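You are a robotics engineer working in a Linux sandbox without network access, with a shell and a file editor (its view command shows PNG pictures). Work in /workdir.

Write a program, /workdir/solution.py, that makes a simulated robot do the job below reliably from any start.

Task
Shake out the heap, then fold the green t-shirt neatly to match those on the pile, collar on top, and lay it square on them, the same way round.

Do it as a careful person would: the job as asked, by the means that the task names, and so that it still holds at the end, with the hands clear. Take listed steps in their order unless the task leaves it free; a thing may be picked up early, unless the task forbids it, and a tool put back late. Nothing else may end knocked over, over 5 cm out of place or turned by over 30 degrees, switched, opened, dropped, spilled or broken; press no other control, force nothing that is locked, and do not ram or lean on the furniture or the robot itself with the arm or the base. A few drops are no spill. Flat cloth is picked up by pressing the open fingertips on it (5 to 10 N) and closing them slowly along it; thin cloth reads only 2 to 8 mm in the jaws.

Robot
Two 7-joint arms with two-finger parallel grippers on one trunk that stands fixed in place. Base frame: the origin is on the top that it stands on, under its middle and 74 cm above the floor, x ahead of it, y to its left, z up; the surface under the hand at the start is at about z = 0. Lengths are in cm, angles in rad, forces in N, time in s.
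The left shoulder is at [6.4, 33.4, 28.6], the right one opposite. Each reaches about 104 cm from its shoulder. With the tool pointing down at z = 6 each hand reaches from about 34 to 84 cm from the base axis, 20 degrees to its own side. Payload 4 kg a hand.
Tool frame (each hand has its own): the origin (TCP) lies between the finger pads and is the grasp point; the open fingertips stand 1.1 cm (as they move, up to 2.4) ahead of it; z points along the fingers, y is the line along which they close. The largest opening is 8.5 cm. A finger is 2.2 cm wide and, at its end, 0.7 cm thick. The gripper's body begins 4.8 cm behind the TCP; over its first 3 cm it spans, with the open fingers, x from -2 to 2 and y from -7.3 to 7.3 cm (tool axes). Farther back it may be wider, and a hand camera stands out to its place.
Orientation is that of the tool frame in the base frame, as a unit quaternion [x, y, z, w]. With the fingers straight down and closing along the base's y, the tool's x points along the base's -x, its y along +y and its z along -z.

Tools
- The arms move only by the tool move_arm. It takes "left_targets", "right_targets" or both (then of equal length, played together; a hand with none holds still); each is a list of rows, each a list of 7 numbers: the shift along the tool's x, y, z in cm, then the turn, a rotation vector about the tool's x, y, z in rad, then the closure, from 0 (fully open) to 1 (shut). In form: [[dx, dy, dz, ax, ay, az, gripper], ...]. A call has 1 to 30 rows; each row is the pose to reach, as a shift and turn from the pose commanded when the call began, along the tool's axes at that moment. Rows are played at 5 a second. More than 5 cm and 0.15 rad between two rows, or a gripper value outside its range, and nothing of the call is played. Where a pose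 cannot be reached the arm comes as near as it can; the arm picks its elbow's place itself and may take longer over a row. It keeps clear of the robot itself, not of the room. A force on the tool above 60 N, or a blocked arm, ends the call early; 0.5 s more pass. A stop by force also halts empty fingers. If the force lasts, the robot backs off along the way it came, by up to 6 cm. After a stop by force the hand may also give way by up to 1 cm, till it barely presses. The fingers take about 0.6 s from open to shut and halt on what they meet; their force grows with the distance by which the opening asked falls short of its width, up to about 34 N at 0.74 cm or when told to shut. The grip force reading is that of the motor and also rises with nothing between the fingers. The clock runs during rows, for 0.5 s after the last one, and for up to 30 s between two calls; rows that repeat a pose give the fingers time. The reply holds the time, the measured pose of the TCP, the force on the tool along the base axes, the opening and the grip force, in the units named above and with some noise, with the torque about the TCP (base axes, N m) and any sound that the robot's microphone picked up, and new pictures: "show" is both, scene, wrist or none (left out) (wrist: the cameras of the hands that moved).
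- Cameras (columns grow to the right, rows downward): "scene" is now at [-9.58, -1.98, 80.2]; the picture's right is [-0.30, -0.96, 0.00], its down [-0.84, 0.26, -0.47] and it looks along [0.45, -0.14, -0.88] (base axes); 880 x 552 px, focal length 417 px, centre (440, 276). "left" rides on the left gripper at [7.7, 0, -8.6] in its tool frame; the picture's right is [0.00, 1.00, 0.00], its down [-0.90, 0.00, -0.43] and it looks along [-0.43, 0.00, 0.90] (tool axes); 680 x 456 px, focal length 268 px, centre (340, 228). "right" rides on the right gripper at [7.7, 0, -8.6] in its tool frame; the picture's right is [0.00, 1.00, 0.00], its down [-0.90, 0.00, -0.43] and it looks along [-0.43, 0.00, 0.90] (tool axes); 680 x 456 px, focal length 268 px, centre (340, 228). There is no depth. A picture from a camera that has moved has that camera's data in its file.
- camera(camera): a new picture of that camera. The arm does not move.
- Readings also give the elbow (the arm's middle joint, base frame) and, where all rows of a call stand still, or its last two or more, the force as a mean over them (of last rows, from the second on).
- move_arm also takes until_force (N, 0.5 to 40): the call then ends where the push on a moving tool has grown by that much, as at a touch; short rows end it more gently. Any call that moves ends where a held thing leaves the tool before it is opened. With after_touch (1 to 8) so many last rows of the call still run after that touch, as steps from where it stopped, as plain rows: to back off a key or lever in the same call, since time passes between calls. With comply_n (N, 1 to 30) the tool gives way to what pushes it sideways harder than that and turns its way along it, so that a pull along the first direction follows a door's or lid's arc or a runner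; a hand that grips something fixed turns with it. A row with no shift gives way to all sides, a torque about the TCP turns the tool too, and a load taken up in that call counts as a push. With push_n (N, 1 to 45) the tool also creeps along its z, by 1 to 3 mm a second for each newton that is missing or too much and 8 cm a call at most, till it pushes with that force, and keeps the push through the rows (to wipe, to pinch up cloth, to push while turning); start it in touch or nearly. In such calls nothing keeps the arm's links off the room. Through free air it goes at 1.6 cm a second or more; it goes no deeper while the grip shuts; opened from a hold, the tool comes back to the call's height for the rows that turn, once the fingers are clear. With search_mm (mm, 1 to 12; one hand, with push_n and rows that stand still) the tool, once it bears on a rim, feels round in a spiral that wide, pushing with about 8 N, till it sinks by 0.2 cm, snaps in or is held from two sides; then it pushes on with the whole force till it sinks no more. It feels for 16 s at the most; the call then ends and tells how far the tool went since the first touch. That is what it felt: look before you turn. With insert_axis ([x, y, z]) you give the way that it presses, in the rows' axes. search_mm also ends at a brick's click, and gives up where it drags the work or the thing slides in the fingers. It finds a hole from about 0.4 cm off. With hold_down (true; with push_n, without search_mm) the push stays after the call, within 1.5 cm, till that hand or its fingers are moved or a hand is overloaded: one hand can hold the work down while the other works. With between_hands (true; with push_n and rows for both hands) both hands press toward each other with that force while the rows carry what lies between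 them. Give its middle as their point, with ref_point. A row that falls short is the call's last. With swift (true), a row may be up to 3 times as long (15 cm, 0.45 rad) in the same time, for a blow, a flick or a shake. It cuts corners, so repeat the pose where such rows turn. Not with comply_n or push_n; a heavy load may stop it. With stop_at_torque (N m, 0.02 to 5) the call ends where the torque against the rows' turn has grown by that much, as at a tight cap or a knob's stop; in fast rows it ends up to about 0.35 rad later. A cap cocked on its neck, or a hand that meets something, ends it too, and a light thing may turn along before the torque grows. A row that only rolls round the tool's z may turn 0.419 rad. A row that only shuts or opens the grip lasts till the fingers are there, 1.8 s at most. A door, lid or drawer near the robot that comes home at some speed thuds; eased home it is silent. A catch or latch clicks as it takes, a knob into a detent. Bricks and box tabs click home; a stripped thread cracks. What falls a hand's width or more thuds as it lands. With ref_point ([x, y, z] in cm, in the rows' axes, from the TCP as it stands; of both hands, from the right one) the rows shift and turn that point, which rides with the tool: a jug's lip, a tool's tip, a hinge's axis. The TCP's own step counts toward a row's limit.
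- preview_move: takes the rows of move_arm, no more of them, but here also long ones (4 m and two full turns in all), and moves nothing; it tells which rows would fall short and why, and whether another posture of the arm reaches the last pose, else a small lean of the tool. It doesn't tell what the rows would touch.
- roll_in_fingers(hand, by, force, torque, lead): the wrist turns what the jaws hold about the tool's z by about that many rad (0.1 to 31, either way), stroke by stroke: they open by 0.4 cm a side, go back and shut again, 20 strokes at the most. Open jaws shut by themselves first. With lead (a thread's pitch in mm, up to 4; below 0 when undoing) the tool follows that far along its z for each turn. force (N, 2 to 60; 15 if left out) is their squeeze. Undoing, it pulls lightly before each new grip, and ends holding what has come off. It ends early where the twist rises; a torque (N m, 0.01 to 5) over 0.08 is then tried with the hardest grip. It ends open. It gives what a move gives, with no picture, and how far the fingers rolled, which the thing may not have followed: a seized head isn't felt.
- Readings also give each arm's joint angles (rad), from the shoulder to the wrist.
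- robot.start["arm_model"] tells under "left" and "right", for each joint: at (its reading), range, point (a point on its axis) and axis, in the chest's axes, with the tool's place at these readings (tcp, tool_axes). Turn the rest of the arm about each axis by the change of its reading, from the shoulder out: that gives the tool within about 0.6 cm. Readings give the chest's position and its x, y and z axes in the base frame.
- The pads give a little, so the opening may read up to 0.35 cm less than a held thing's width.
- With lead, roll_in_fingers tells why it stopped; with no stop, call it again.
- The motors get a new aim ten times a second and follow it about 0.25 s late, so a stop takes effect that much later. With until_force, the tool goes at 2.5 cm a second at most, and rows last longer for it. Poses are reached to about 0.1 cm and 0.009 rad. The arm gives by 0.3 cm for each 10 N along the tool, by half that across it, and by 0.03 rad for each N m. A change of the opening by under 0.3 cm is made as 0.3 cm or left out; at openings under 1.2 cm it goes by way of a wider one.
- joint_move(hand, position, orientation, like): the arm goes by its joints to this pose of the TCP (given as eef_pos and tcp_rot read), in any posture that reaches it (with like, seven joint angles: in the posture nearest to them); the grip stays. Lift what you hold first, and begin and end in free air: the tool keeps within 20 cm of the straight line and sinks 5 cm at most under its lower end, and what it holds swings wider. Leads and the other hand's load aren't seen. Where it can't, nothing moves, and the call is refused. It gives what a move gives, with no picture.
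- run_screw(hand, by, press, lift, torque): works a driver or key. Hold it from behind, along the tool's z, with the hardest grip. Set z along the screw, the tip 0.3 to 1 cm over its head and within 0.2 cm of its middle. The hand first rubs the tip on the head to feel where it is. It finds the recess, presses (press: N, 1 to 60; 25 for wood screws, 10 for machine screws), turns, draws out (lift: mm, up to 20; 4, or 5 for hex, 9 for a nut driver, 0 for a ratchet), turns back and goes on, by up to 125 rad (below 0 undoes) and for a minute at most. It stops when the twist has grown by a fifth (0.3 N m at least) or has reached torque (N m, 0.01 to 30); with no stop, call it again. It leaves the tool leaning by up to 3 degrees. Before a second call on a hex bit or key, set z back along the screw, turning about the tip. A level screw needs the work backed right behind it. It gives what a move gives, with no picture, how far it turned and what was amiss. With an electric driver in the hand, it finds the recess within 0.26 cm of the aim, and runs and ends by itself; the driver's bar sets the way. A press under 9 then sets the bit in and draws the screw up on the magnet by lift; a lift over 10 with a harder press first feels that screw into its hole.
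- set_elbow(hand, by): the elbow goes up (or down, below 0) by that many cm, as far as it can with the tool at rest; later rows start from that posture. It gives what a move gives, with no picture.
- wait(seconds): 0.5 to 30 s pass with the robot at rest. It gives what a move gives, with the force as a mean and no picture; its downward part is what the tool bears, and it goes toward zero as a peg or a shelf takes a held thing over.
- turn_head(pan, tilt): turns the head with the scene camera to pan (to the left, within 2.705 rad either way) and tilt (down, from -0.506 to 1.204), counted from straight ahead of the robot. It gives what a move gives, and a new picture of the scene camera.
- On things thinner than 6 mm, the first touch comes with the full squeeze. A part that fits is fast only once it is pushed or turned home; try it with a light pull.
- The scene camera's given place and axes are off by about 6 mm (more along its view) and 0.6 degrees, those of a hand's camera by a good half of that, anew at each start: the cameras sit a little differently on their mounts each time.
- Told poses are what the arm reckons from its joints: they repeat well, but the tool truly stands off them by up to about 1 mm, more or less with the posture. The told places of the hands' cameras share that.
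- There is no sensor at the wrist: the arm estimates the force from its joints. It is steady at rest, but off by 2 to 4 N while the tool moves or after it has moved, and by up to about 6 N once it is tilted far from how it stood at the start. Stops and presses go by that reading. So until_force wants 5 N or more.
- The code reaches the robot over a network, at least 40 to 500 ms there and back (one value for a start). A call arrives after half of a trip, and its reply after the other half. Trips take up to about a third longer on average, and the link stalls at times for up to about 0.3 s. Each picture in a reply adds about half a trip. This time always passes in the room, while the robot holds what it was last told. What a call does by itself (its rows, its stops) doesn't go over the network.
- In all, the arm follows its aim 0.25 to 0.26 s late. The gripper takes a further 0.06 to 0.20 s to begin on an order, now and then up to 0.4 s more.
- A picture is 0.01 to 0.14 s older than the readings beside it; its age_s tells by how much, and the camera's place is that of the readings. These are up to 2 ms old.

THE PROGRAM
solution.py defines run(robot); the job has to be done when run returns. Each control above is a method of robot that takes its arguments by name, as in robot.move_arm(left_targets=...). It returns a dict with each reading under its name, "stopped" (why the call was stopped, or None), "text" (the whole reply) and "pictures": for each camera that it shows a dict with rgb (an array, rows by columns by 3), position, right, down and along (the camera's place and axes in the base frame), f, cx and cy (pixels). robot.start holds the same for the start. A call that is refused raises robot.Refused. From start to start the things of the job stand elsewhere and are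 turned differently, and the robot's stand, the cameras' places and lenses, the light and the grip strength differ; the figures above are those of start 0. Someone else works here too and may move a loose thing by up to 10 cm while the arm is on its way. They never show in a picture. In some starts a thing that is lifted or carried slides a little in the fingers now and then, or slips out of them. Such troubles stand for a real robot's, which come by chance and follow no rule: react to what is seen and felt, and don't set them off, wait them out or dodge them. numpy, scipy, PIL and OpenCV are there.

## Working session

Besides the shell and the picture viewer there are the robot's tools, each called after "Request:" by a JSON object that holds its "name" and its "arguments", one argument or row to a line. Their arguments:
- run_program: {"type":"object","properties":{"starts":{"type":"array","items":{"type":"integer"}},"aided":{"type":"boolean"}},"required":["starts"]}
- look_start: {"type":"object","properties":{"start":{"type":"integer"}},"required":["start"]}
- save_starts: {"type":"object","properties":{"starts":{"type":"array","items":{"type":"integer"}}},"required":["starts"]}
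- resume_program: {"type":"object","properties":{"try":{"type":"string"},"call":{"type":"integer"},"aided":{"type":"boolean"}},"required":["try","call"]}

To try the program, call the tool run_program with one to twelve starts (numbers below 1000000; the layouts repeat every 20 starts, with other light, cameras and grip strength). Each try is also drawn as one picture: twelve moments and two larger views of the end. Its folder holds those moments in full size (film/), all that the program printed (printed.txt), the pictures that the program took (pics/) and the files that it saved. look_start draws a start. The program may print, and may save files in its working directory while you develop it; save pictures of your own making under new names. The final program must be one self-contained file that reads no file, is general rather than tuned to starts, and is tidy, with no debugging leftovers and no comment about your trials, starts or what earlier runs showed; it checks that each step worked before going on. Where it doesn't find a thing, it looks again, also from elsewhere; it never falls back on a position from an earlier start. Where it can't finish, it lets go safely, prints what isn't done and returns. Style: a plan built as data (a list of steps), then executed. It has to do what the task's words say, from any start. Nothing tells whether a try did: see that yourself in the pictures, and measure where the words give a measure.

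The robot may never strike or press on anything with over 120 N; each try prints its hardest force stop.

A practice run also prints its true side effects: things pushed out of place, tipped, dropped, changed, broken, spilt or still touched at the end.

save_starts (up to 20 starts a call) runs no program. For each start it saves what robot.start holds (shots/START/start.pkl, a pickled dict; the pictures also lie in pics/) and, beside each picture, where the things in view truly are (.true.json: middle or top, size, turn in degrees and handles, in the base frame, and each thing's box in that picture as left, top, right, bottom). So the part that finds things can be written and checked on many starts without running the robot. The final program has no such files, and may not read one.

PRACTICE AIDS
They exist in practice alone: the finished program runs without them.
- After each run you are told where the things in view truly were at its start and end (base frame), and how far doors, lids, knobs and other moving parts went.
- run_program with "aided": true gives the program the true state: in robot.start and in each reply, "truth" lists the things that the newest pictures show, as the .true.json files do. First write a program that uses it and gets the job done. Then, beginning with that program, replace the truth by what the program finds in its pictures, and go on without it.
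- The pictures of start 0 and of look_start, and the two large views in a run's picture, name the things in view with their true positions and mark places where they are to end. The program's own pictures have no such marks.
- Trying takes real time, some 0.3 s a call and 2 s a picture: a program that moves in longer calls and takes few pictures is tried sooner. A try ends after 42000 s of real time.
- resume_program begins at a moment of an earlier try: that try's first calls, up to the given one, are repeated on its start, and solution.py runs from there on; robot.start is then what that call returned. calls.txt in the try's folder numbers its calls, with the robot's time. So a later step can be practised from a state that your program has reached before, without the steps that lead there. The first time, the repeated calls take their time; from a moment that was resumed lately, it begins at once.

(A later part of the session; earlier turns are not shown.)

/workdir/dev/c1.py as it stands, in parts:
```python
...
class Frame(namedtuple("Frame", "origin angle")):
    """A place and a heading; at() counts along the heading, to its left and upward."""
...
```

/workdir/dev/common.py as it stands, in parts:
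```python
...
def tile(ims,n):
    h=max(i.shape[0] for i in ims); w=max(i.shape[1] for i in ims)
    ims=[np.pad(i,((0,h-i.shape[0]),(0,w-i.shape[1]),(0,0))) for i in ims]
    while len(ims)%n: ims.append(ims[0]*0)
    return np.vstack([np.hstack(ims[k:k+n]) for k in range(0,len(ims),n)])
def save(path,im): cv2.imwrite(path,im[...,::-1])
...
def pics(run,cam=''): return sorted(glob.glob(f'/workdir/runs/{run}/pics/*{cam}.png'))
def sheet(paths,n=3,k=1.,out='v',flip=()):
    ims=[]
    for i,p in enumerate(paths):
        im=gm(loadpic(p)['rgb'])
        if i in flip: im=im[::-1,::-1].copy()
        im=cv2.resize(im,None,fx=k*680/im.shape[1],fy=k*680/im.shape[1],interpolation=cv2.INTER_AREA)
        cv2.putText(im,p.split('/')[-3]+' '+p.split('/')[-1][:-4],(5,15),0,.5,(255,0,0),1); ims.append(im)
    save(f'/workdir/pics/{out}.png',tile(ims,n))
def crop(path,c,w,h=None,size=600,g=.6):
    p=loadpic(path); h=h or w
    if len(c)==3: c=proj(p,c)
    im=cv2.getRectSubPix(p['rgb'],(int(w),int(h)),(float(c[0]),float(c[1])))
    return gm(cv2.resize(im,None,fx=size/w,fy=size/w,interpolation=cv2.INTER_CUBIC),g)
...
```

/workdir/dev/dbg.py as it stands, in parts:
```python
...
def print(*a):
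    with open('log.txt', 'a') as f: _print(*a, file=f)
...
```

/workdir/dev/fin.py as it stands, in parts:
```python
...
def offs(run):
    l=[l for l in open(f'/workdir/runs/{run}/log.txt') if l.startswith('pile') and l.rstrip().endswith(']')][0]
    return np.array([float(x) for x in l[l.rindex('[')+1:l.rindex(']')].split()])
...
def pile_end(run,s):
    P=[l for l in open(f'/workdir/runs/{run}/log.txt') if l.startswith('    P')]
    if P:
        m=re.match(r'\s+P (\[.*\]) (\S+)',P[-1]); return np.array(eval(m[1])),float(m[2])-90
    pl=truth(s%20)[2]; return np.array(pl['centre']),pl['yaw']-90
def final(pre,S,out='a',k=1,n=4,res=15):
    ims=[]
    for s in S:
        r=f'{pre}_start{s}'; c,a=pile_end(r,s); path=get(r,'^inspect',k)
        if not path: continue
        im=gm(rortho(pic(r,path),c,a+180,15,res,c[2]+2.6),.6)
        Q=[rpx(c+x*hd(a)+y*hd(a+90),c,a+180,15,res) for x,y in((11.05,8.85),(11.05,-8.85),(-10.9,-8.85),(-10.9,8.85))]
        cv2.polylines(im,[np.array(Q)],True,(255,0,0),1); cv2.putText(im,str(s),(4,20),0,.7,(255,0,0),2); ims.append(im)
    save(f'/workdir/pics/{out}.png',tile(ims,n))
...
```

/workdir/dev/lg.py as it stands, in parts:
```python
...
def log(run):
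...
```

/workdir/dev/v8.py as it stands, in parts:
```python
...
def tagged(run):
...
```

```bash
cd /workdir/dev; python3 - <<'E'
s=open('fin.py').read()
s=s.replace("if l.startswith('pile') and l.rstrip().endswith(']')][0]","if l.startswith('pile') and l.rstrip().endswith(']')][-1]")
open('fin.py','w').write(s)
E
cat c1.py c2.py > core12.py
cat > f11.py <<'E'
from fin import *
S=[44,48,52,57,58,53,54,56,40,41,43,47]
final('011',S,k=0)
for s in S:
    print('==',s); os.system(rf"grep '^stretch\|^half-f\|^stack\|FAIL\|^Could\|^Not\|^The\|^pile f\|    !' /workdir/runs/011_start{s}/log.txt | sed 's/Frame(origin=array//g; s/array//g' | cut -c1-280 | grep -v '^stack edge\|pictures'")
    L=log(f'011_start{s}'); print('  w',[(e['tag'][:6],e['l']['w'],e['r']['w']) for e in L if e['tag'].endswith('pinch') and 'l' in e and 'r' in e and e['l']['w']<2])
E
python3 f11.py
```

```text
    ! taken
    ! taken
    ! taken
    ! taken
    ! stopped in row 13 (right hand): the force on the tool changed by as much as was asked; the commanded pose now lies on the row's line, as far along as the tool got
pile felt 6.040047978361758 stopped in row 13 (right hand): the force on the tool changed by as much as was asked; the commanded pose now lies on the row's line, as far along as the tool got
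    ! taken
    ! taken
stretch 24.02 of 24 False
    ! taken
stretch 14.33 of 14.36 False
    ! taken
    ! stopped in row 7 (left hand): the force on the tool changed by as much as was asked; the commanded pose now lies on the row's line, as far along as the tool got
stretch 15.57 of 16.38 True
    ! taken
half-folded ([ 17.04, -12.39,   6.94]), angle=45.0) ([26.81, -2.6 ,  6.94]), angle=48.24758269348496) bow 0.28 length 22.33 back [8.1 8.7 7.6 7.3 3.7] sides (([23.45, -2.95,  6.94]), angle=48.24758269348496), 24.680412860188014)
    ! taken
stack print [-3.7 -0.4] -1.5
stack over [[-3.0, 1.0, 0.7, 0.5, 0.1, -0.1, -0.4, -0.7, -0.9], [-0.8, -0.4, -0.5, -0.4, -0.2, 0.4, 0.1, -0.2, -0.4], [0.5, 0.7, 0.9, 0.7, 0.7, 1.2, 1.1, 1.2, 1.2], [0.1, 0.2, 0.3, 0.2, 0.2, 0.2, -0.0, -0.1, -0.6]]
The shirt lies folded on the pile.
    ! taken
    ! taken
    ! taken
    ! taken
    ! stopped in row 12 (right hand): the force on the tool changed by as much as was asked; the commanded pose now lies on the row's line, as far along as the tool got
pile felt 5.920023988053949 stopped in row 12 (right hand): the force on the tool changed by as much as was asked; the commanded pose now lies on the row's line, as far along as the tool got
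    ! taken
    ! taken
    ! stopped in row 7 (right hand): the force on the tool changed by as much as was asked; the commanded pose now lies on the row's line, as far along as the tool got
stretch 22.5 of 24 True
    ! taken
stretch 13.99 of 14.06 False
    ! taken
    ! stopped in row 6 (right hand): the force on the tool changed by as much as was asked; the commanded pose now lies on the row's line, as far along as the tool got
stretch 12.53 of 14.11 True
    ! taken
half-folded ([24.02, -5.34,  6.82]), angle=53.0) ([31.75,  4.93,  6.82]), angle=55.41287535038924) bow 0.9 length 21.36 back [9.3 9.3 9.1 8.8 5.7] sides (([28.42,  4.19,  6.82]), angle=55.41287535038924), 24.040358736376803)
    ! taken
stack print [-1.7  2.2] -3.0
stack over [[-8.5, 0.3, 0.5, 0.1, -0.2, -0.4, -0.6, -0.5, -0.9], [0.9, 0.7, 0.5, 0.2, -0.1, -0.3, -0.6, -0.9, -5.1], [1.8, 2.0, 2.2, 2.4, 2.5, 2.7, 2.7, 2.6, 2.5], [-0.5, -0.3, 0.4, 0.5, 0.2, -0.6, -0.9, -0.9, -1.1]]
Could not check the stack: the shirt does not lie square on the pile.
Not done: check the stack.
    ! stops so far: 1
    ! stopped (right hand): the arm was blocked (hand on something outside); the commanded pose is now the measured one
FAILED Traceback (most recent call last):
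    ! taken
    ! taken
    ! taken
    ! taken
    ! stopped in row 12 (right hand): the force on the tool changed by as much as was asked; the commanded pose now lies on the row's line, as far along as the tool got
pile felt 6.060048030787737 stopped in row 12 (right hand): the force on the tool changed by as much as was asked; the commanded pose now lies on the row's line, as far along as the tool got
    ! taken
    ! taken
stretch 23.96 of 24 False
    ! taken
stretch 14.03 of 14.08 False
    ! taken
    ! stopped in row 7 (right hand): the force on the tool changed by as much as was asked; the commanded pose now lies on the row's line, as far along as the tool got
stretch 14.56 of 15.8 True
    ! taken
    ! taken
half-folded ([18.73,  1.86,  0.4 ]), angle=25.5) ([30.52,  7.48,  0.4 ]), angle=25.114276436882584) bow 0.11 length 21.56 back [6.9 8.2 8.1 8.7 7.5] sides (([28.44,  6.02,  0.4 ]), angle=25.114276436882584), 32.889002636352465)
    ! taken
stack print [-2.8 -0.6] 4.0
stack over [[-6.3, -0.4, 0.4, 0.2, -0.2, -0.2, -0.4, -0.5, -1.1], [-0.4, -0.4, -0.3, -0.5, -0.6, -0.5, -0.2, -0.2, -1.3], [0.9, 1.2, 1.1, 0.9, 0.9, 0.9, 1.1, 0.9, 0.8], [-0.3, -0.1, -0.1, 0.1, -0.1, -0.1, -0.3, -0.9, -0.8]]
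The shirt lies folded on the pile.
    ! taken
    ! taken
    ! taken
    ! taken
    ! taken
    ! stopped in row 8 (right hand): the force on the tool changed by as much as was asked; the commanded pose now lies on the row's line, as far along as the tool got
pile felt 5.880004803838267 stopped in row 8 (right hand): the force on the tool changed by as much as was asked; the commanded pose now lies on the row's line, as far along as the tool got
    ! taken
    ! taken
stretch 23.92 of 24 False
    ! taken
stretch 13.91 of 14.01 False
    ! taken
    ! stopped in row 7 (right hand): the force on the tool changed by as much as was asked; the commanded pose now lies on the row's line, as far along as the tool got
stretch 14.64 of 15.9 True
    ! taken
    ! taken
half-folded ([18.65,  1.28,  0.4 ]), angle=25.0) ([31.77,  7.4 ,  0.4 ]), angle=24.479544926197192) bow 0.12 length 22.98 back [6.6 8.8 7.5 7.9 5.3] sides (([29.48,  6.39,  0.4 ]), angle=24.479544926197192), 32.67569808464785)
    ! taken
stack print [-4.1 -0.5] 1.0
stack over [[-2.6, 0.5, 0.4, 0.3, 0.0, 0.1, 0.1, 0.0, -0.5], [-0.2, 0.5, 0.8, 0.7, 0.6, 0.6, 1.1, 0.7, -1.8], [0.8, 0.7, 0.6, 0.5, 0.6, 0.5, 0.5, 0.7, 0.7], [-0.3, -0.2, -0.2, -0.2, 0.0, 0.0, 0.1, -0.0, -0.4]]
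The shirt lies folded on the pile.
    ! taken
    ! taken
    ! taken
    ! taken
    ! taken
    ! stopped in row 15 (right hand): the force on the tool changed by as much as was asked; the commanded pose now lies on the row's line, as far along as the tool got
pile felt 5.890023989492601 stopped in row 15 (right hand): the force on the tool changed by as much as was asked; the commanded pose now lies on the row's line, as far along as the tool got
    ! taken
    ! taken
stretch 23.95 of 24 False
    ! taken
stretch 14.26 of 14.32 False
    ! taken
    ! stopped in row 6 (left hand): the force on the tool changed by as much as was asked; the commanded pose now lies on the row's line, as far along as the tool got
stretch 14.53 of 16.0 True
    ! taken
    ! taken
half-folded ([18.32,  1.09,  0.4 ]), angle=24.0) ([31.12,  6.78,  0.4 ]), angle=23.2256290366887) bow 0.13 length 22.51 back [6.4 6.9 6.3 6.9 5.3] sides (([28.62,  6.26,  0.4 ]), angle=23.2256290366887), 33.48899432223111)
    ! taken
stack print [-2.7  0.4] -2.5
stack over [[-2.2, 0.6, 1.2, 1.1, 0.8, 0.7, 0.5, 0.4, 0.5], [-0.8, -0.3, -0.4, -0.9, -1.0, -0.8, -0.3, -0.9, -1.9], [0.7, 0.8, 0.8, 0.9, 0.8, 0.8, 0.9, 1.1, 1.2], [-0.4, -0.3, -0.1, 0.1, 0.0, 0.1, -0.0, -0.1, -0.5]]
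The shirt lies folded on the pile.
    ! taken
    ! taken
    ! taken
    ! taken
Could not find the pile: the views of the pile do not agree.
    ! taken
    ! taken
    ! taken
    ! taken
    ! stopped in row 15 (right hand): the force on the tool changed by as much as was asked; the commanded pose now lies on the row's line, as far along as the tool got
pile felt 5.840004795291024 stopped in row 15 (right hand): the force on the tool changed by as much as was asked; the commanded pose now lies on the row's line, as far along as the tool got
    ! taken
    ! taken
stretch 23.99 of 24 False
    ! taken
stretch 14.21 of 14.22 False
    ! taken
    ! stopped in row 7 (right hand): the force on the tool changed by as much as was asked; the commanded pose now lies on the row's line, as far along as the tool got
stretch 14.88 of 16.0 True
    ! taken
    ! taken
half-folded ([18.42,  1.1 ,  0.4 ]), angle=23.0) ([31.5 ,  6.65,  0.4 ]), angle=22.43038258811505) bow 0.31 length 22.71 back [7.2 8.  7.6 8.  6.4] sides (([28.98,  6.2 ,  0.4 ]), angle=22.43038258811505), 32.21032632528552)
    ! taken
stack print [-3.3 -0.1] 1.0
stack over [[-1.9, 0.0, 0.9, 0.8, 0.7, 0.5, 0.3, -0.0, 0.1], [-0.9, -0.1, 0.4, -0.2, -0.7, -0.7, -0.5, -0.4, -0.9], [0.8, 0.9, 0.8, 0.8, 0.7, 0.7, 0.6, 0.5, 0.6], [-0.2, -0.3, -0.2, -0.1, -0.0, 0.1, 0.2, -0.0, -0.2]]
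The shirt lies folded on the pile.
    ! taken
    ! taken
    ! taken
    ! taken
    ! taken
    ! stopped in row 15 (right hand): the force on the tool changed by as much as was asked; the commanded pose now lies on the row's line, as far along as the tool got
pile felt 5.900024009868057 stopped in row 15 (right hand): the force on the tool changed by as much as was asked; the commanded pose now lies on the row's line, as far along as the tool got
    ! taken
    ! taken
    ! stopped in row 8 (left hand): the force on the tool changed by as much as was asked; the commanded pose now lies on the row's line, as far along as the tool got
stretch 23.61 of 24 True
    ! taken
stretch 14.22 of 14.24 False
    ! taken
    ! stopped in row 6 (left hand): the force on the tool changed by as much as was asked; the commanded pose now lies on the row's line, as far along as the tool got
stretch 13.79 of 15.4 True
    ! taken
    ! taken
half-folded ([18.83,  1.14,  0.4 ]), angle=23.0) ([31.77,  6.63,  0.4 ]), angle=23.10164118073144) bow 0.14 length 22.55 back [6.2 7.7 6.9 7.7 6.2] sides (([29.44,  5.71,  0.4 ]), angle=23.10164118073144), 32.57016330566563)
    ! taken
stack print [-2.1  1.4] 5.5
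stack over [[1.7, 1.8, 1.3, 1.1, 0.8, 0.3, -0.0, -0.2, -0.4], [-1.2, -0.4, -0.5, -1.2, -1.2, -1.2, -0.6, -1.6, -2.3], [3.2, 2.9, 2.5, 2.4, 2.0, 1.7, 1.7, 1.8, 1.5], [-0.4, 0.6, 0.6, 0.4, 0.4, 0.4, 0.3, 0.2, 0.2]]
Could not check the stack: the shirt does not lie square on the pile.
Not done: check the stack.
    ! taken
    ! taken
    ! taken
    ! taken
    ! taken
    ! stopped in row 13 (right hand): the force on the tool changed by as much as was asked; the commanded pose now lies on the row's line, as far along as the tool got
pile felt 5.84000480336716 stopped in row 13 (right hand): the force on the tool changed by as much as was asked; the commanded pose now lies on the row's line, as far along as the tool got
    ! taken
    ! taken
    ! stopped in row 7 (left hand): the force on the tool changed by as much as was asked; the commanded pose now lies on the row's line, as far along as the tool got
stretch 23.61 of 24 True
    ! taken
stretch 14.04 of 14.19 False
    ! taken
    ! stopped in row 7 (left hand): the force on the tool changed by as much as was asked; the commanded pose now lies on the row's line, as far along as the tool got
stretch 14.3 of 15.42 True
    ! taken
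    ! taken
half-folded ([18.71,  1.1 ,  0.4 ]), angle=23.5) ([31.41,  6.62,  0.4 ]), angle=22.547424936112158) bow 0.31 length 22.35 back [6.4 8.4 7.5 7.7 6.2] sides (([29.01,  5.89,  0.4 ]), angle=22.547424936112158), 32.87565225443852)
    ! taken
stack print [-3.2 -0.2] 0.0
stack over [[-2.4, 0.2, 0.6, 0.4, 0.3, 0.2, 0.2, -0.2, -0.3], [-0.8, 0.1, -0.1, -0.2, -0.1, 0.1, 0.7, 0.2, -0.3], [0.6, 0.8, 0.9, 0.8, 0.8, 0.7, 0.6, 0.7, 0.7], [0.2, 0.1, 0.1, 0.1, 0.0, -0.0, 0.0, -0.0, -0.4]]
The shirt lies folded on the pile.
    ! taken
    ! taken
    ! taken
    ! taken
    ! taken
    ! stopped in row 13 (right hand): the force on the tool changed by as much as was asked; the commanded pose now lies on the row's line, as far along as the tool got
pile felt 5.95000480102742 stopped in row 13 (right hand): the force on the tool changed by as much as was asked; the commanded pose now lies on the row's line, as far along as the tool got
    ! taken
    ! taken
stretch 23.95 of 24 False
    ! taken
stretch 14.15 of 14.23 False
    ! taken
    ! stopped in row 4 (right hand): the force on the tool changed by as much as was asked; the commanded pose now lies on the row's line, as far along as the tool got
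stretch 13.76 of 15.8 True
    ! taken
    ! taken
half-folded ([18.35,  1.28,  0.4 ]), angle=24.0) ([30.7 ,  6.78,  0.4 ]), angle=23.849936984031686) bow 0.16 length 22.02 back [7.4 7.7 7.1 7.3 6.1] sides (([28.23,  6.19,  0.4 ]), angle=23.849936984031686), 32.626785755445894)
    ! taken
stack print [-2.8  0.2] 0.0
stack over [[-6.8, 0.0, 0.3, 0.2, 0.1, 0.1, -0.0, -0.2, -0.3], [-1.6, -0.2, -0.3, -0.7, -0.9, -0.8, -0.2, -1.0, -1.7], [0.8, 1.0, 1.0, 0.7, 0.7, 0.6, 1.3, 1.3, 0.5], [-0.2, 0.0, 0.2, 0.3, 0.1, -0.3, -0.5, 0.9, 0.7]]
The shirt lies folded on the pile.
    ! taken
    ! taken
    ! taken
    ! taken
    ! taken
    ! stopped in row 14 (right hand): the force on the tool changed by as much as was asked; the commanded pose now lies on the row's line, as far along as the tool got
pile felt 5.990019186396845 stopped in row 14 (right hand): the force on the tool changed by as much as was asked; the commanded pose now lies on the row's line, as far along as the tool got
    ! taken
    ! taken
stretch 23.97 of 24 False
    ! taken
stretch 14.09 of 14.14 False
    ! taken
    ! stopped in row 6 (left hand): the force on the tool changed by as much as was asked; the commanded pose now lies on the row's line, as far along as the tool got
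stretch 14.3 of 15.91 True
    ! taken
    ! taken
half-folded ([18.54,  0.99,  0.4 ]), angle=26.5) ([30.91,  7.16,  0.4 ]), angle=26.30150521287491) bow 0.46 length 22.32 back [6.5 7.2 7.7 7.3 6.2] sides (([28.77,  5.85,  0.4 ]), angle=26.30150521287491), 32.603152367285404)
    ! taken
stack print [-2.7  0. ] -2.0
stack over [[-10.5, -0.9, 0.9, 0.9, 0.5, 0.4, -0.1, -0.2, -1.1], [-1.9, -1.2, -0.5, -0.8, -0.4, -0.4, -0.4, -0.4, -10.0], [0.6, 0.7, 0.6, 0.6, 0.6, 0.6, 0.2, 0.5, 0.0], [-0.0, 0.3, -0.3, -0.4, -0.4, -0.6, -0.5, -0.7, -0.9]]
The shirt lies folded on the pile.
    ! taken
    ! taken
    ! taken
    ! taken
    ! taken
    ! stopped in row 12 (right hand): the force on the tool changed by as much as was asked; the commanded pose now lies on the row's line, as far along as the tool got
pile felt 5.950019194855777 stopped in row 12 (right hand): the force on the tool changed by as much as was asked; the commanded pose now lies on the row's line, as far along as the tool got
    ! taken
    ! taken
stretch 23.98 of 24 False
    ! taken
stretch 14.05 of 14.14 False
    ! taken
    ! stopped in row 7 (right hand): the force on the tool changed by as much as was asked; the commanded pose now lies on the row's line, as far along as the tool got
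stretch 14.95 of 16.01 True
    ! taken
    ! taken
half-folded ([18.56,  1.02,  0.4 ]), angle=24.5) ([31.61,  6.97,  0.4 ]), angle=23.167776164159374) bow 0.25 length 22.83 back [6.3 7.1 6.7 6.7 5.6] sides (([28.95,  6.82,  0.4 ]), angle=23.167776164159374), 31.519069265617425)
    ! taken
stack print [-3.6  1. ] -2.0
stack over [[-10.5, -0.4, 1.0, 0.8, 0.5, 0.4, 0.3, 0.0, 0.1], [-0.9, -0.2, -0.4, -0.9, -0.8, -0.4, 0.3, -0.5, -10.0], [0.7, 1.0, 1.1, 1.2, 1.1, 0.9, 0.9, 1.0, 1.2], [-0.2, 0.1, -0.2, -0.1, -0.4, -0.3, -0.2, -0.1, -0.2]]
The shirt lies folded on the pile.
    ! taken
    ! taken
    ! taken
    ! taken
    ! taken
    ! stopped in row 9 (right hand): the force on the tool changed by as much as was asked; the commanded pose now lies on the row's line, as far along as the tool got
pile felt 5.900019205262243 stopped in row 9 (right hand): the force on the tool changed by as much as was asked; the commanded pose now lies on the row's line, as far along as the tool got
    ! taken
    ! taken
stretch 23.94 of 24 False
    ! taken
stretch 14.11 of 14.14 False
    ! taken
    ! stopped in row 6 (right hand): the force on the tool changed by as much as was asked; the commanded pose now lies on the row's line, as far along as the tool got
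stretch 14.16 of 15.7 True
    ! taken
    ! taken
half-folded ([18.3 ,  1.45,  0.4 ]), angle=23.5) ([30.66,  6.83,  0.4 ]), angle=22.90769269177848) bow 0.22 length 21.98 back [6.2 7.9 7.2 8.1 6.1] sides (([28.09,  6.49,  0.4 ]), angle=22.90769269177848), 31.698250211781108)
    ! taken
stack print [-3.5  0.3] -2.0
stack over [[-7.8, -0.8, 0.1, 0.0, -0.1, -0.2, -0.3, -0.2, -0.3], [-0.8, -0.1, -0.3, -0.4, -0.5, -0.4, 0.4, -0.1, -0.3], [0.8, 0.9, 1.0, 0.9, 0.8, 1.0, 1.0, 0.9, 1.2], [0.3, 0.3, 0.4, 0.3, 0.2, -0.0, -0.4, -0.3, -0.9]]
The shirt lies folded on the pile.
    ! taken
== 44
  w [('shake_', 0.32, 0.24), ('spread', 0.35, 0.35), ('halve/', 0.35, 0.41), ('stack/', 0.43, 0.65)]
== 48
  w [('shake_', 0.35, 0.32), ('spread', 0.35, 0.35), ('halve/', 0.35, 0.32), ('stack/', 0.57, 0.43), ('stack/', 0.65, 0.76)]
== 52
  w [('shake_', 0.44, 0.36), ('spread', 0.23, 0.44), ('halve/', 0.4, 0.32), ('stack/', 0.71, 0.71)]
== 57
  w [('shake_', 0.44, 0.24), ('spread', 0.32, 0.28), ('halve/', 0.36, 0.36), ('stack/', 0.64, 0.6)]
== 58
  w [('shake_', 0.28, 0.28), ('spread', 0.31, 0.36), ('halve/', 0.31, 0.2), ('stack/', 0.53, 0.73)]
== 53
  w [('shake_', 0.27, 0.27), ('spread', 0.4, 0.32), ('halve/', 0.4, 0.32), ('stack/', 0.61, 0.76)]
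== 54
  w [('shake_', 0.36, 0.32), ('spread', 0.4, 0.36), ('halve/', 0.36, 0.36), ('stack/', 0.65, 0.43), ('stack/', 0.72, 0.76)]
== 56
  w [('shake_', 0.32, 0.35), ('spread', 0.4, 0.35), ('halve/', 0.4, 0.35), ('stack/', 0.67, 0.77)]
== 40
  w [('shake_', 0.29, 0.24), ('spread', 0.36, 0.36), ('halve/', 0.31, 0.31), ('stack/', 0.65, 0.67)]
== 41
  w [('shake_', 0.28, 0.28), ('spread', 0.36, 0.32), ('halve/', 0.32, 0.32), ('stack/', 0.41, 0.52)]
== 43
  w [('shake_', 0.27, 0.31), ('spread', 0.35, 0.23), ('halve/', 0.31, 0.31), ('stack/', 0.66, 0.86)]
== 47
  w [('shake_', 0.36, 0.31), ('spread', 0.39, 0.36), ('halve/', 0.39, 0.25), ('stack/', 0.64, 0.76)]
```

View /workdir/pics/a.png

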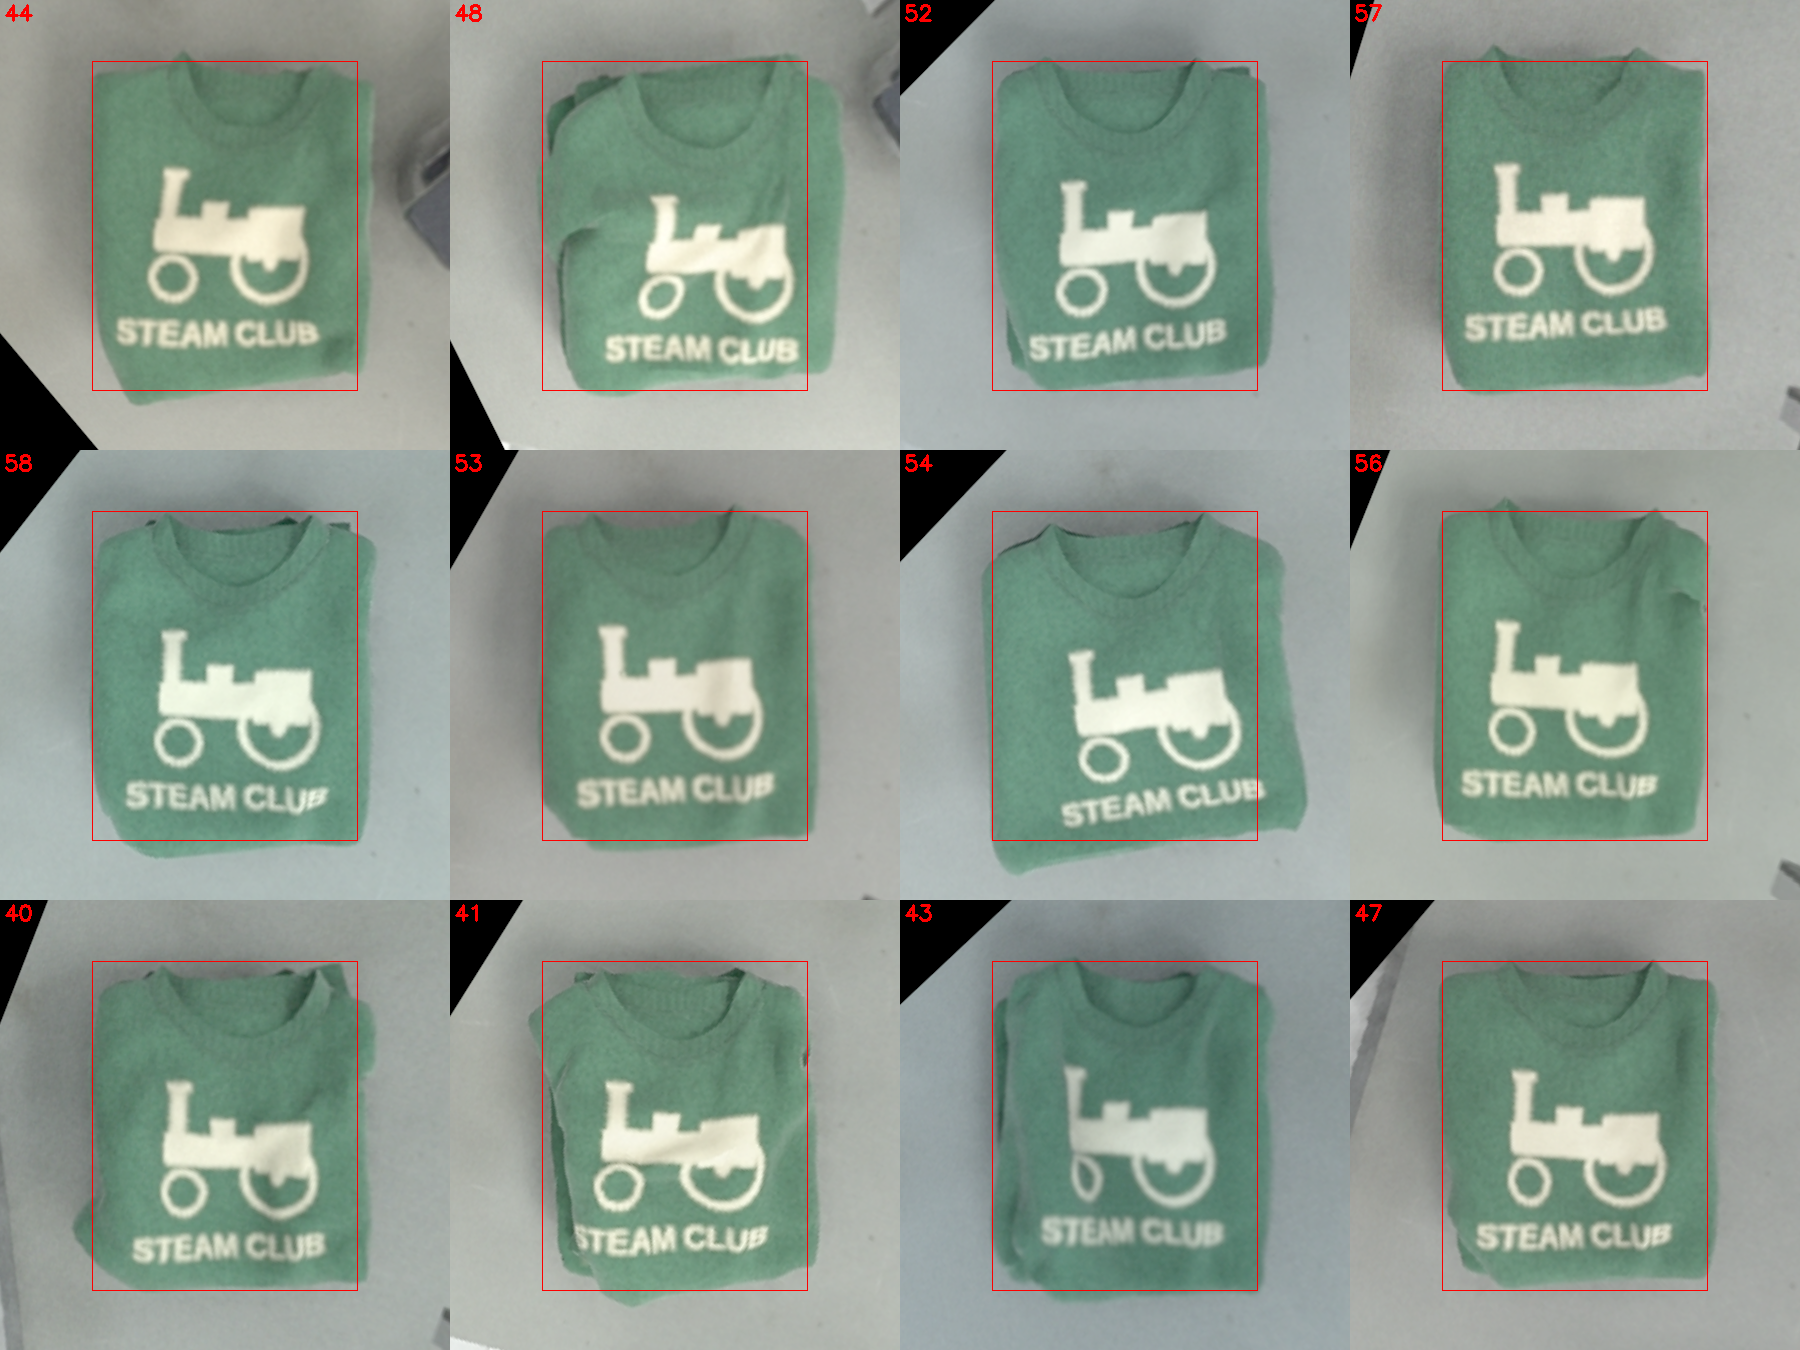

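```bash
cd /workdir/dev; tail -22 ../runs/011_start48/log.txt | cut -c1-200; cat s9.py; cat common.py
```

```text
#70 inspect/look/travel joint_move rows=0 t=234.5 real=4478   
    l p=[34.01, 33.97, 38.37] F=[0.2, 0.3, -2.5] w=3.51 g=0.2 q=[0.04, -0.08, 0.08, 1.69, 0.0, 1.53, 0.74]
#71 inspect/look/look_down/travel joint_move rows=0 t=238.4 real=4484   
    r p=[15.96, -1.96, 38.51] F=[0.8, 1.4, -0.4] w=3.48 g=0.1 q=[1.36, 0.02, -0.02, 1.6, 0.13, 1.52, -1.52]
#72 inspect/look/look_down camera rows= t=None real=4486 PIC 
    ! taken
stack print [-1.7  2.2] -3.0
stack over [[-8.5, 0.3, 0.5, 0.1, -0.2, -0.4, -0.6, -0.5, -0.9], [0.9, 0.7, 0.5, 0.2, -0.1, -0.3, -0.6, -0.9, -5.1], [1.8, 2.0, 2.2, 2.4, 2.5, 2.7, 2.7, 2.6, 2.5], [-0.5, -0.3, 0.4, 0.5, 0.2, -0.6, -0
Could not check the stack: the shirt does not lie square on the pile.
Not done: check the stack.
#73 travel joint_move rows=0 t=242.1 real=4492  stopped (right hand): the arm was blocked (hand on something outside); the commanded pose is now the measured one 
    r p=[29.42, -19.48, 44.83] F=[-0.1, 0.9, -1.6] w=3.48 g=0.0 q=[0.48, -0.02, -0.01, 1.44, -0.03, 1.83, -1.27]
    ! stops so far: 1
    ! stopped (right hand): the arm was blocked (hand on something outside); the commanded pose is now the measured one
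FAILED Traceback (most recent call last):
  File "solution.py", line 852, in run
    job.hands.travel("right", Pose(np.array([30.0, -36, 45]), -70))
    ~~~~~~~~~~~~~~~~^^^^^^^^^^^^^^^^^^^^^^^^^^^^^^^^^^^^^^^^^^^^^^^
  File "solution.py", line 251, in travel
    raise Trouble(self.readings["stopped"])
<run_path>.Trouble: stopped (right hand): the arm was blocked (hand on something outside); the commanded pose is now the measured one

from fin import *
S=[0,1,2,3,5,6,7,9,10,11,15,19]
ims=[]
for s in S:
    r=f'009_start{s}'; c,a=pile_end(r,s); path=get(r,'^inspect',-1,'left')
    im=crop(path,c+[0,0,0],300,190,480); cv2.putText(im,str(s),(4,20),0,.7,(255,0,0),2); ims.append(im)
save('/workdir/pics/a.png',tile(ims,3))
final('009',S,'b')
import pickle, json, numpy as np, cv2
def load(i):
    s=pickle.load(open(f'/workdir/shots/{i}/start.pkl','rb'))
    T={}
    for c in ['scene','left','right']:
        for t in json.load(open(f'/workdir/shots/{i}/pics/000_{c}.true.json'))['things']:
            T[(t['name'],tuple(t['centre']))]=t
    return s,list(T.values())
def proj(p,P):
    d=np.asarray(P,float)-np.asarray(p['position'])
    z=d@np.asarray(p['along'])
    return np.stack([p['cx']+p['f']*(d@np.asarray(p['right']))/z,p['cy']+p['f']*(d@np.asarray(p['down']))/z],-1)
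def unproj(p,uv,z=0):
    uv=np.asarray(uv,float)
    r=np.asarray(p['along'])+((uv[...,0:1]-p['cx'])*np.asarray(p['right'])+(uv[...,1:2]-p['cy'])*np.asarray(p['down']))/p['f']
    o=np.asarray(p['position'])
    return o+r*((z-o[2])/r[...,2:3])
def ortho(p,x0=-40,x1=80,y0=-80,y1=60,res=4,z=0,grid=True):
    xs=x1-(np.arange(int((x1-x0)*res))+.5)/res; ys=y1-(np.arange(int((y1-y0)*res))+.5)/res
    X,Y=np.meshgrid(xs,ys,indexing='ij')
    uv=proj(p,np.stack([X,Y,X*0+z],-1)).astype(np.float32)
    im=cv2.remap(p['rgb'],uv[...,0],uv[...,1],cv2.INTER_LINEAR)
    if grid:
        o=im.copy()
        for x in range(int(np.ceil(x0/10)*10),int(x1)+1,10):
            r=int((x1-x)*res); cv2.line(o,(0,r),(im.shape[1],r),(255,255,0) if x else (255,0,0),1); cv2.putText(im,str(x),(2,r-2),0,.35,(255,0,255),1);cv2.putText(o,str(x),(2,r-2),0,.35,(255,0,255),1)
        for y in range(int(np.ceil(y0/10)*10),int(y1)+1,10):
            c=int((y1-y)*res); cv2.line(o,(c,0),(c,im.shape[0]),(255,255,0) if y else (255,0,0),1); cv2.putText(im,str(y),(c+2,10),0,.35,(255,0,255),1);cv2.putText(o,str(y),(c+2,10),0,.35,(255,0,255),1)
        im=cv2.addWeighted(im,.75,o,.25,0)
    return im
def loadpic(path):
    p=json.load(open(path[:-4]+'.json')); p={k:(np.array(v) if isinstance(v,list) else v) for k,v in p.items()}
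    p['rgb']=cv2.imread(path)[...,::-1].copy(); return p
def tile(ims,n):
    h=max(i.shape[0] for i in ims); w=max(i.shape[1] for i in ims)
    ims=[np.pad(i,((0,h-i.shape[0]),(0,w-i.shape[1]),(0,0))) for i in ims]
    while len(ims)%n: ims.append(ims[0]*0)
    return np.vstack([np.hstack(ims[k:k+n]) for k in range(0,len(ims),n)])
def save(path,im): cv2.imwrite(path,im[...,::-1])
import glob
def gm(im,g=.7): return (255*(im/255.)**g).astype(np.uint8)
def pics(run,cam=''): return sorted(glob.glob(f'/workdir/runs/{run}/pics/*{cam}.png'))
def sheet(paths,n=3,k=1.,out='v',flip=()):
    ims=[]
    for i,p in enumerate(paths):
        im=gm(loadpic(p)['rgb'])
        if i in flip: im=im[::-1,::-1].copy()
        im=cv2.resize(im,None,fx=k*680/im.shape[1],fy=k*680/im.shape[1],interpolation=cv2.INTER_AREA)
        cv2.putText(im,p.split('/')[-3]+' '+p.split('/')[-1][:-4],(5,15),0,.5,(255,0,0),1); ims.append(im)
    save(f'/workdir/pics/{out}.png',tile(ims,n))
def crop(path,c,w,h=None,size=600,g=.6):
    p=loadpic(path); h=h or w
    if len(c)==3: c=proj(p,c)
    im=cv2.getRectSubPix(p['rgb'],(int(w),int(h)),(float(c[0]),float(c[1])))
    return gm(cv2.resize(im,None,fx=size/w,fy=size/w,interpolation=cv2.INTER_CUBIC),g)
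def hd(a): return np.array([np.cos(np.radians(a)),np.sin(np.radians(a)),0])
def rortho(p,c,a,half=18,res=14,z=0):
    "top view about c; picture up = heading a"
    n=int(2*half*res); t=half-(np.arange(n)+.5)/res
    P=np.array([c[0],c[1],z])+t[:,None,None]*hd(a)+t[None,:,None]*hd(a+90)
    uv=proj(p,P).astype(np.float32); return cv2.remap(p['rgb'],uv[...,0],uv[...,1],cv2.INTER_LINEAR)
def rpx(q,c,a,half=18,res=14):
    d=np.array([q[0]-c[0],q[1]-c[1],0]); return int((half-d@hd(a+90))*res),int((half-d@hd(a))*res)
def truth(i):
    s,T=load(i); return s,[t for t in T if 'club' in t['name']][0],max((q for q in T if 'folded' in q['name']),key=lambda q:q['centre'][2])
```

```bash
cd /workdir/dev; cat > s11.py <<'E'
from fin import *
pre=sys.argv[1]; S=[int(a) for a in sys.argv[2:]]
ims=[]
for s in S:
    r=f'{pre}_start{s}'; c,a=pile_end(r,s); path=pics(r,'left')[-1]
    im=crop(path,c+[0,0,0],300,190,480); cv2.putText(im,str(s),(4,20),0,.7,(255,0,0),2); ims.append(im)
save('/workdir/pics/a.png',tile(ims,3))
E
python3 s11.py 011 52 57 58 53 54 56 40 41 43 47
```

```text
(no output)
```

View /workdir/pics/a.png

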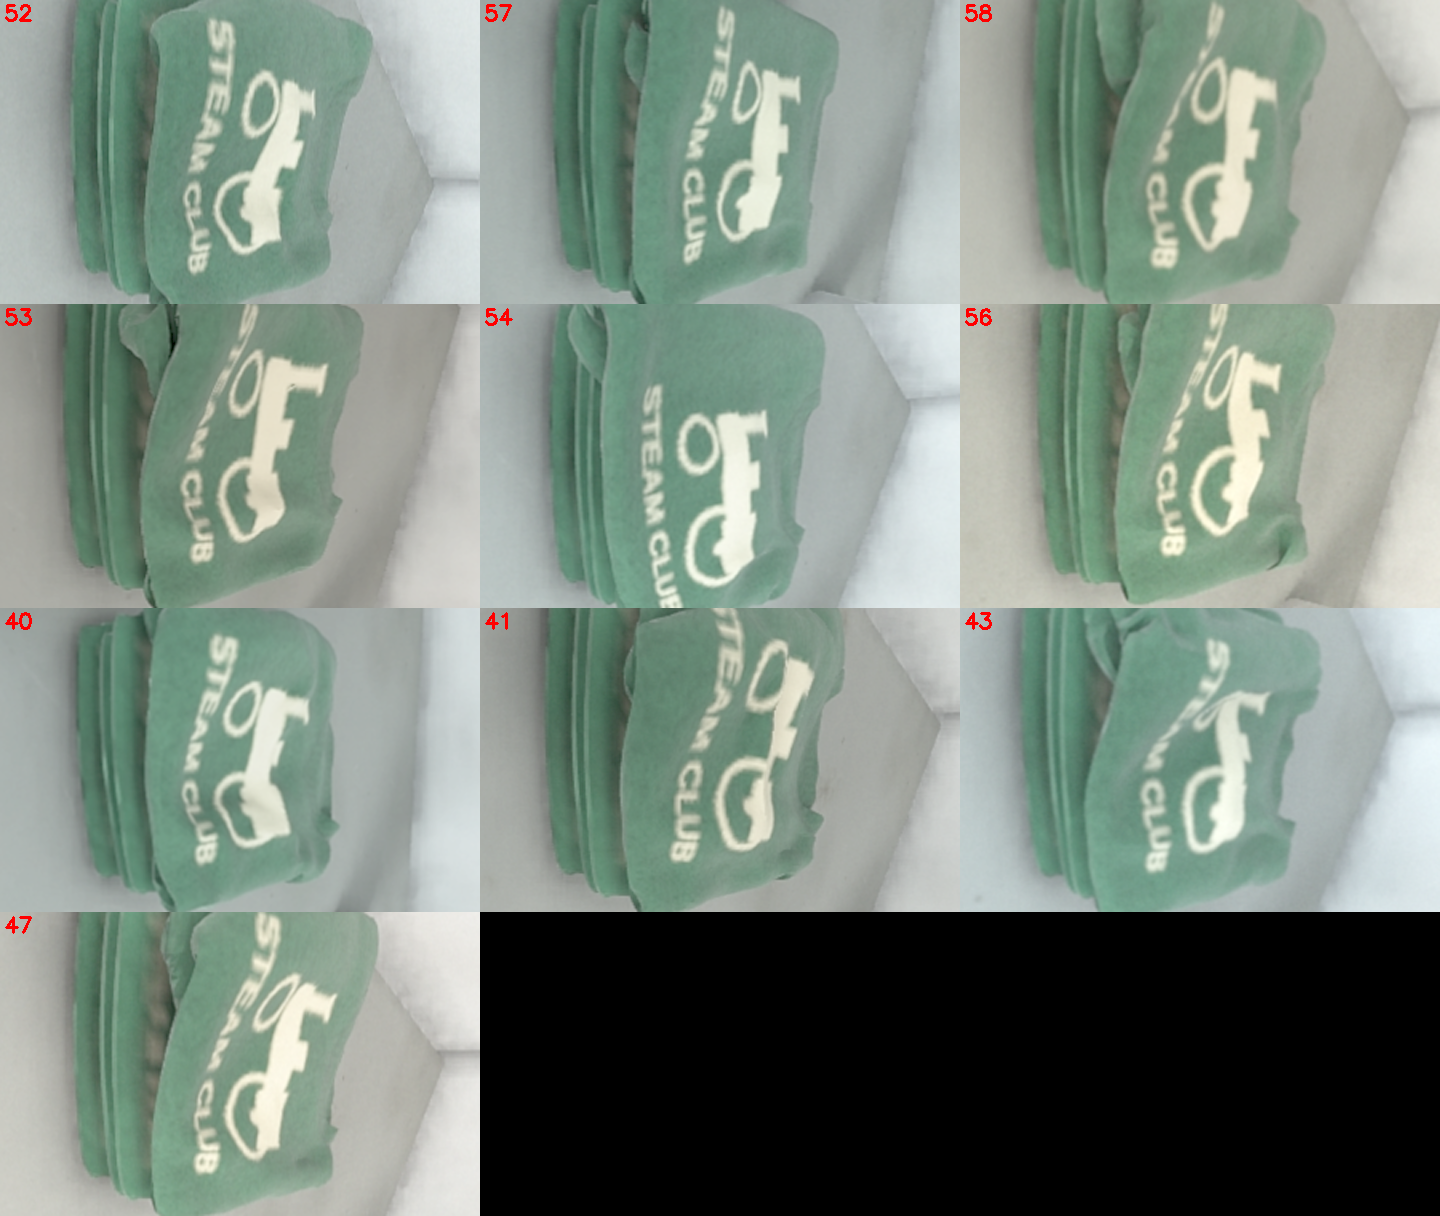

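View /workdir/runs/011_start44/film.png

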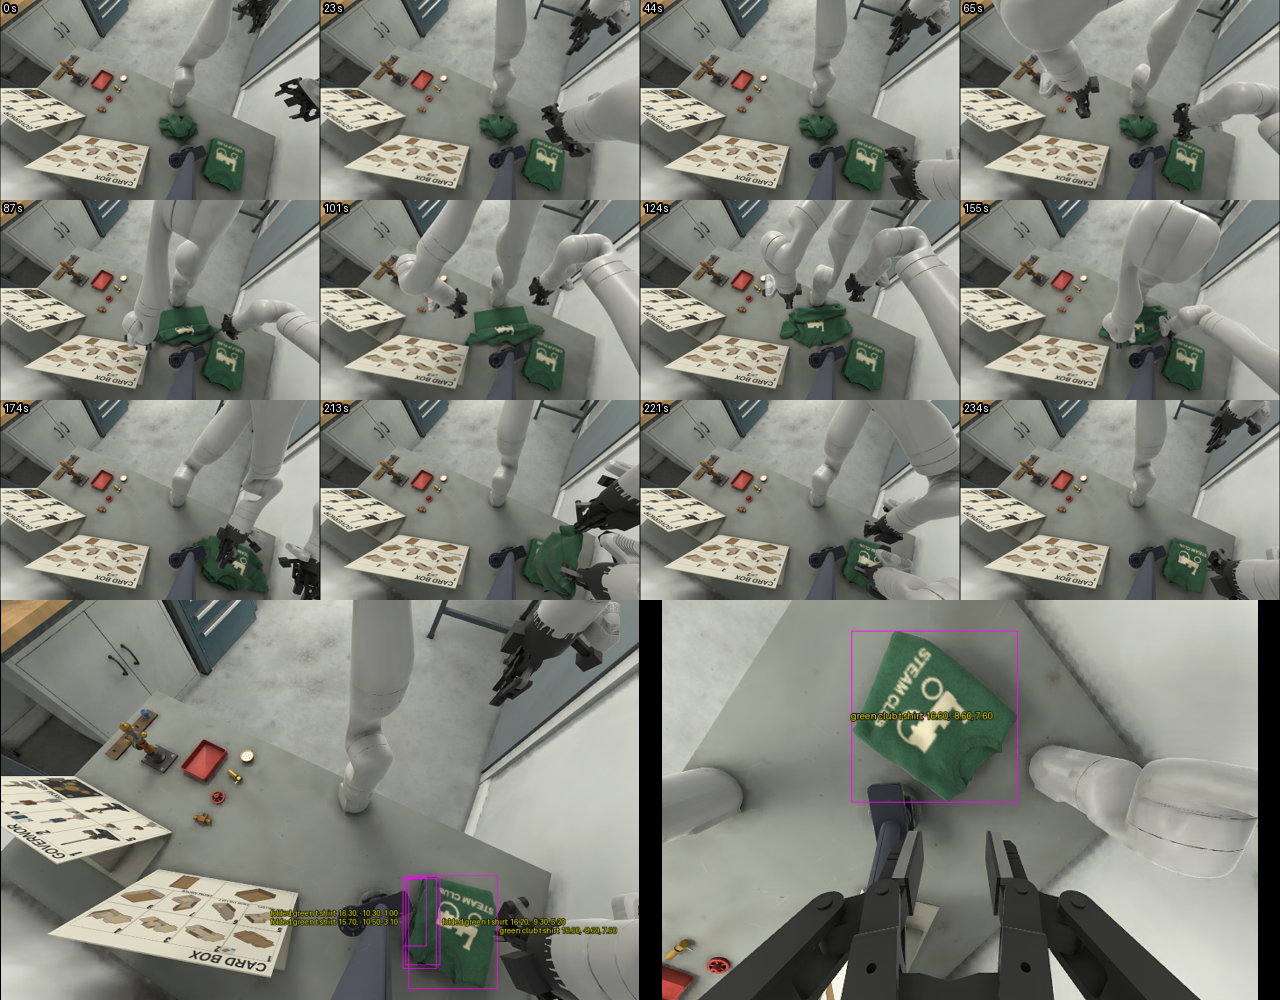

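```bash
cd /workdir/dev; cat > q.py <<'E'
from fin import *
P=[]
for s in (54,48,41,57):
    T=[(t,g) for t,g in tagged(f'011_start{s}') if t.startswith('stack') and 'right' in g and 'look' not in t]
    print(s,[t for t,g in T])
    if len(T)==4: T=[T[0]]+T
    P+=[g['right'] for t,g in T]
sheet(P,5,.56,'a')
for s in (44,48,52,57,58,53,54,56,40,41,43,47):
    for e in log(f'011_start{s}'):
        if e['tag']=='stack/pinch' and 'l' in e and 'r' in e and e['l']['w']<2: print(s,e['l']['p'],e['l']['w'],e['r']['p'],e['r']['w'])
E
python3 q.py
```

```text
54 ['stack/pinch:move_arm', 'stack/pinch:move_arm', 'stack:move_arm', 'stack:move_arm', 'stack/release:move_arm']
48 ['stack/pinch:move_arm', 'stack/pinch:move_arm', 'stack:move_arm', 'stack:move_arm', 'stack/release:move_arm']
41 ['stack/pinch:move_arm', 'stack:move_arm', 'stack:move_arm', 'stack/release:move_arm']
57 ['stack/pinch:move_arm', 'stack:move_arm', 'stack:move_arm', 'stack/release:move_arm']
44 [18.85  2.33 11.77] 0.43 [ 9.66 -7.98 11.67] 0.65
48 [23.21  8.73 11.59] 0.57 [15.31 -2.59 11.46] 0.43
48 [23.21  8.74 11.59] 0.65 [15.36 -2.56 11.44] 0.76
52 [25.06 15.09  5.57] 0.71 [12.49  9.21  5.54] 0.71
57 [26.4  15.1   5.61] 0.64 [13.78  9.34  5.5 ] 0.6
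58 [25.89 14.58  5.62] 0.53 [13.16  9.16  5.54] 0.73
53 [26.38 14.46  5.54] 0.61 [13.72  9.21  5.58] 0.76
54 [26.56 14.4   5.54] 0.65 [13.91  9.05  5.54] 0.43
54 [26.57 14.49  5.61] 0.72 [13.98  8.92  5.54] 0.76
56 [26.32 14.45  5.6 ] 0.67 [13.56  9.18  5.63] 0.77
40 [25.5  14.55  5.68] 0.65 [12.88  9.02  5.55] 0.67
41 [25.31 14.61  5.49] 0.41 [12.96  8.54  5.52] 0.52
43 [26.35 14.72  5.56] 0.66 [13.69  9.45  5.58] 0.86
47 [25.59 14.7   5.59] 0.64 [12.73  9.22  5.52] 0.76
```

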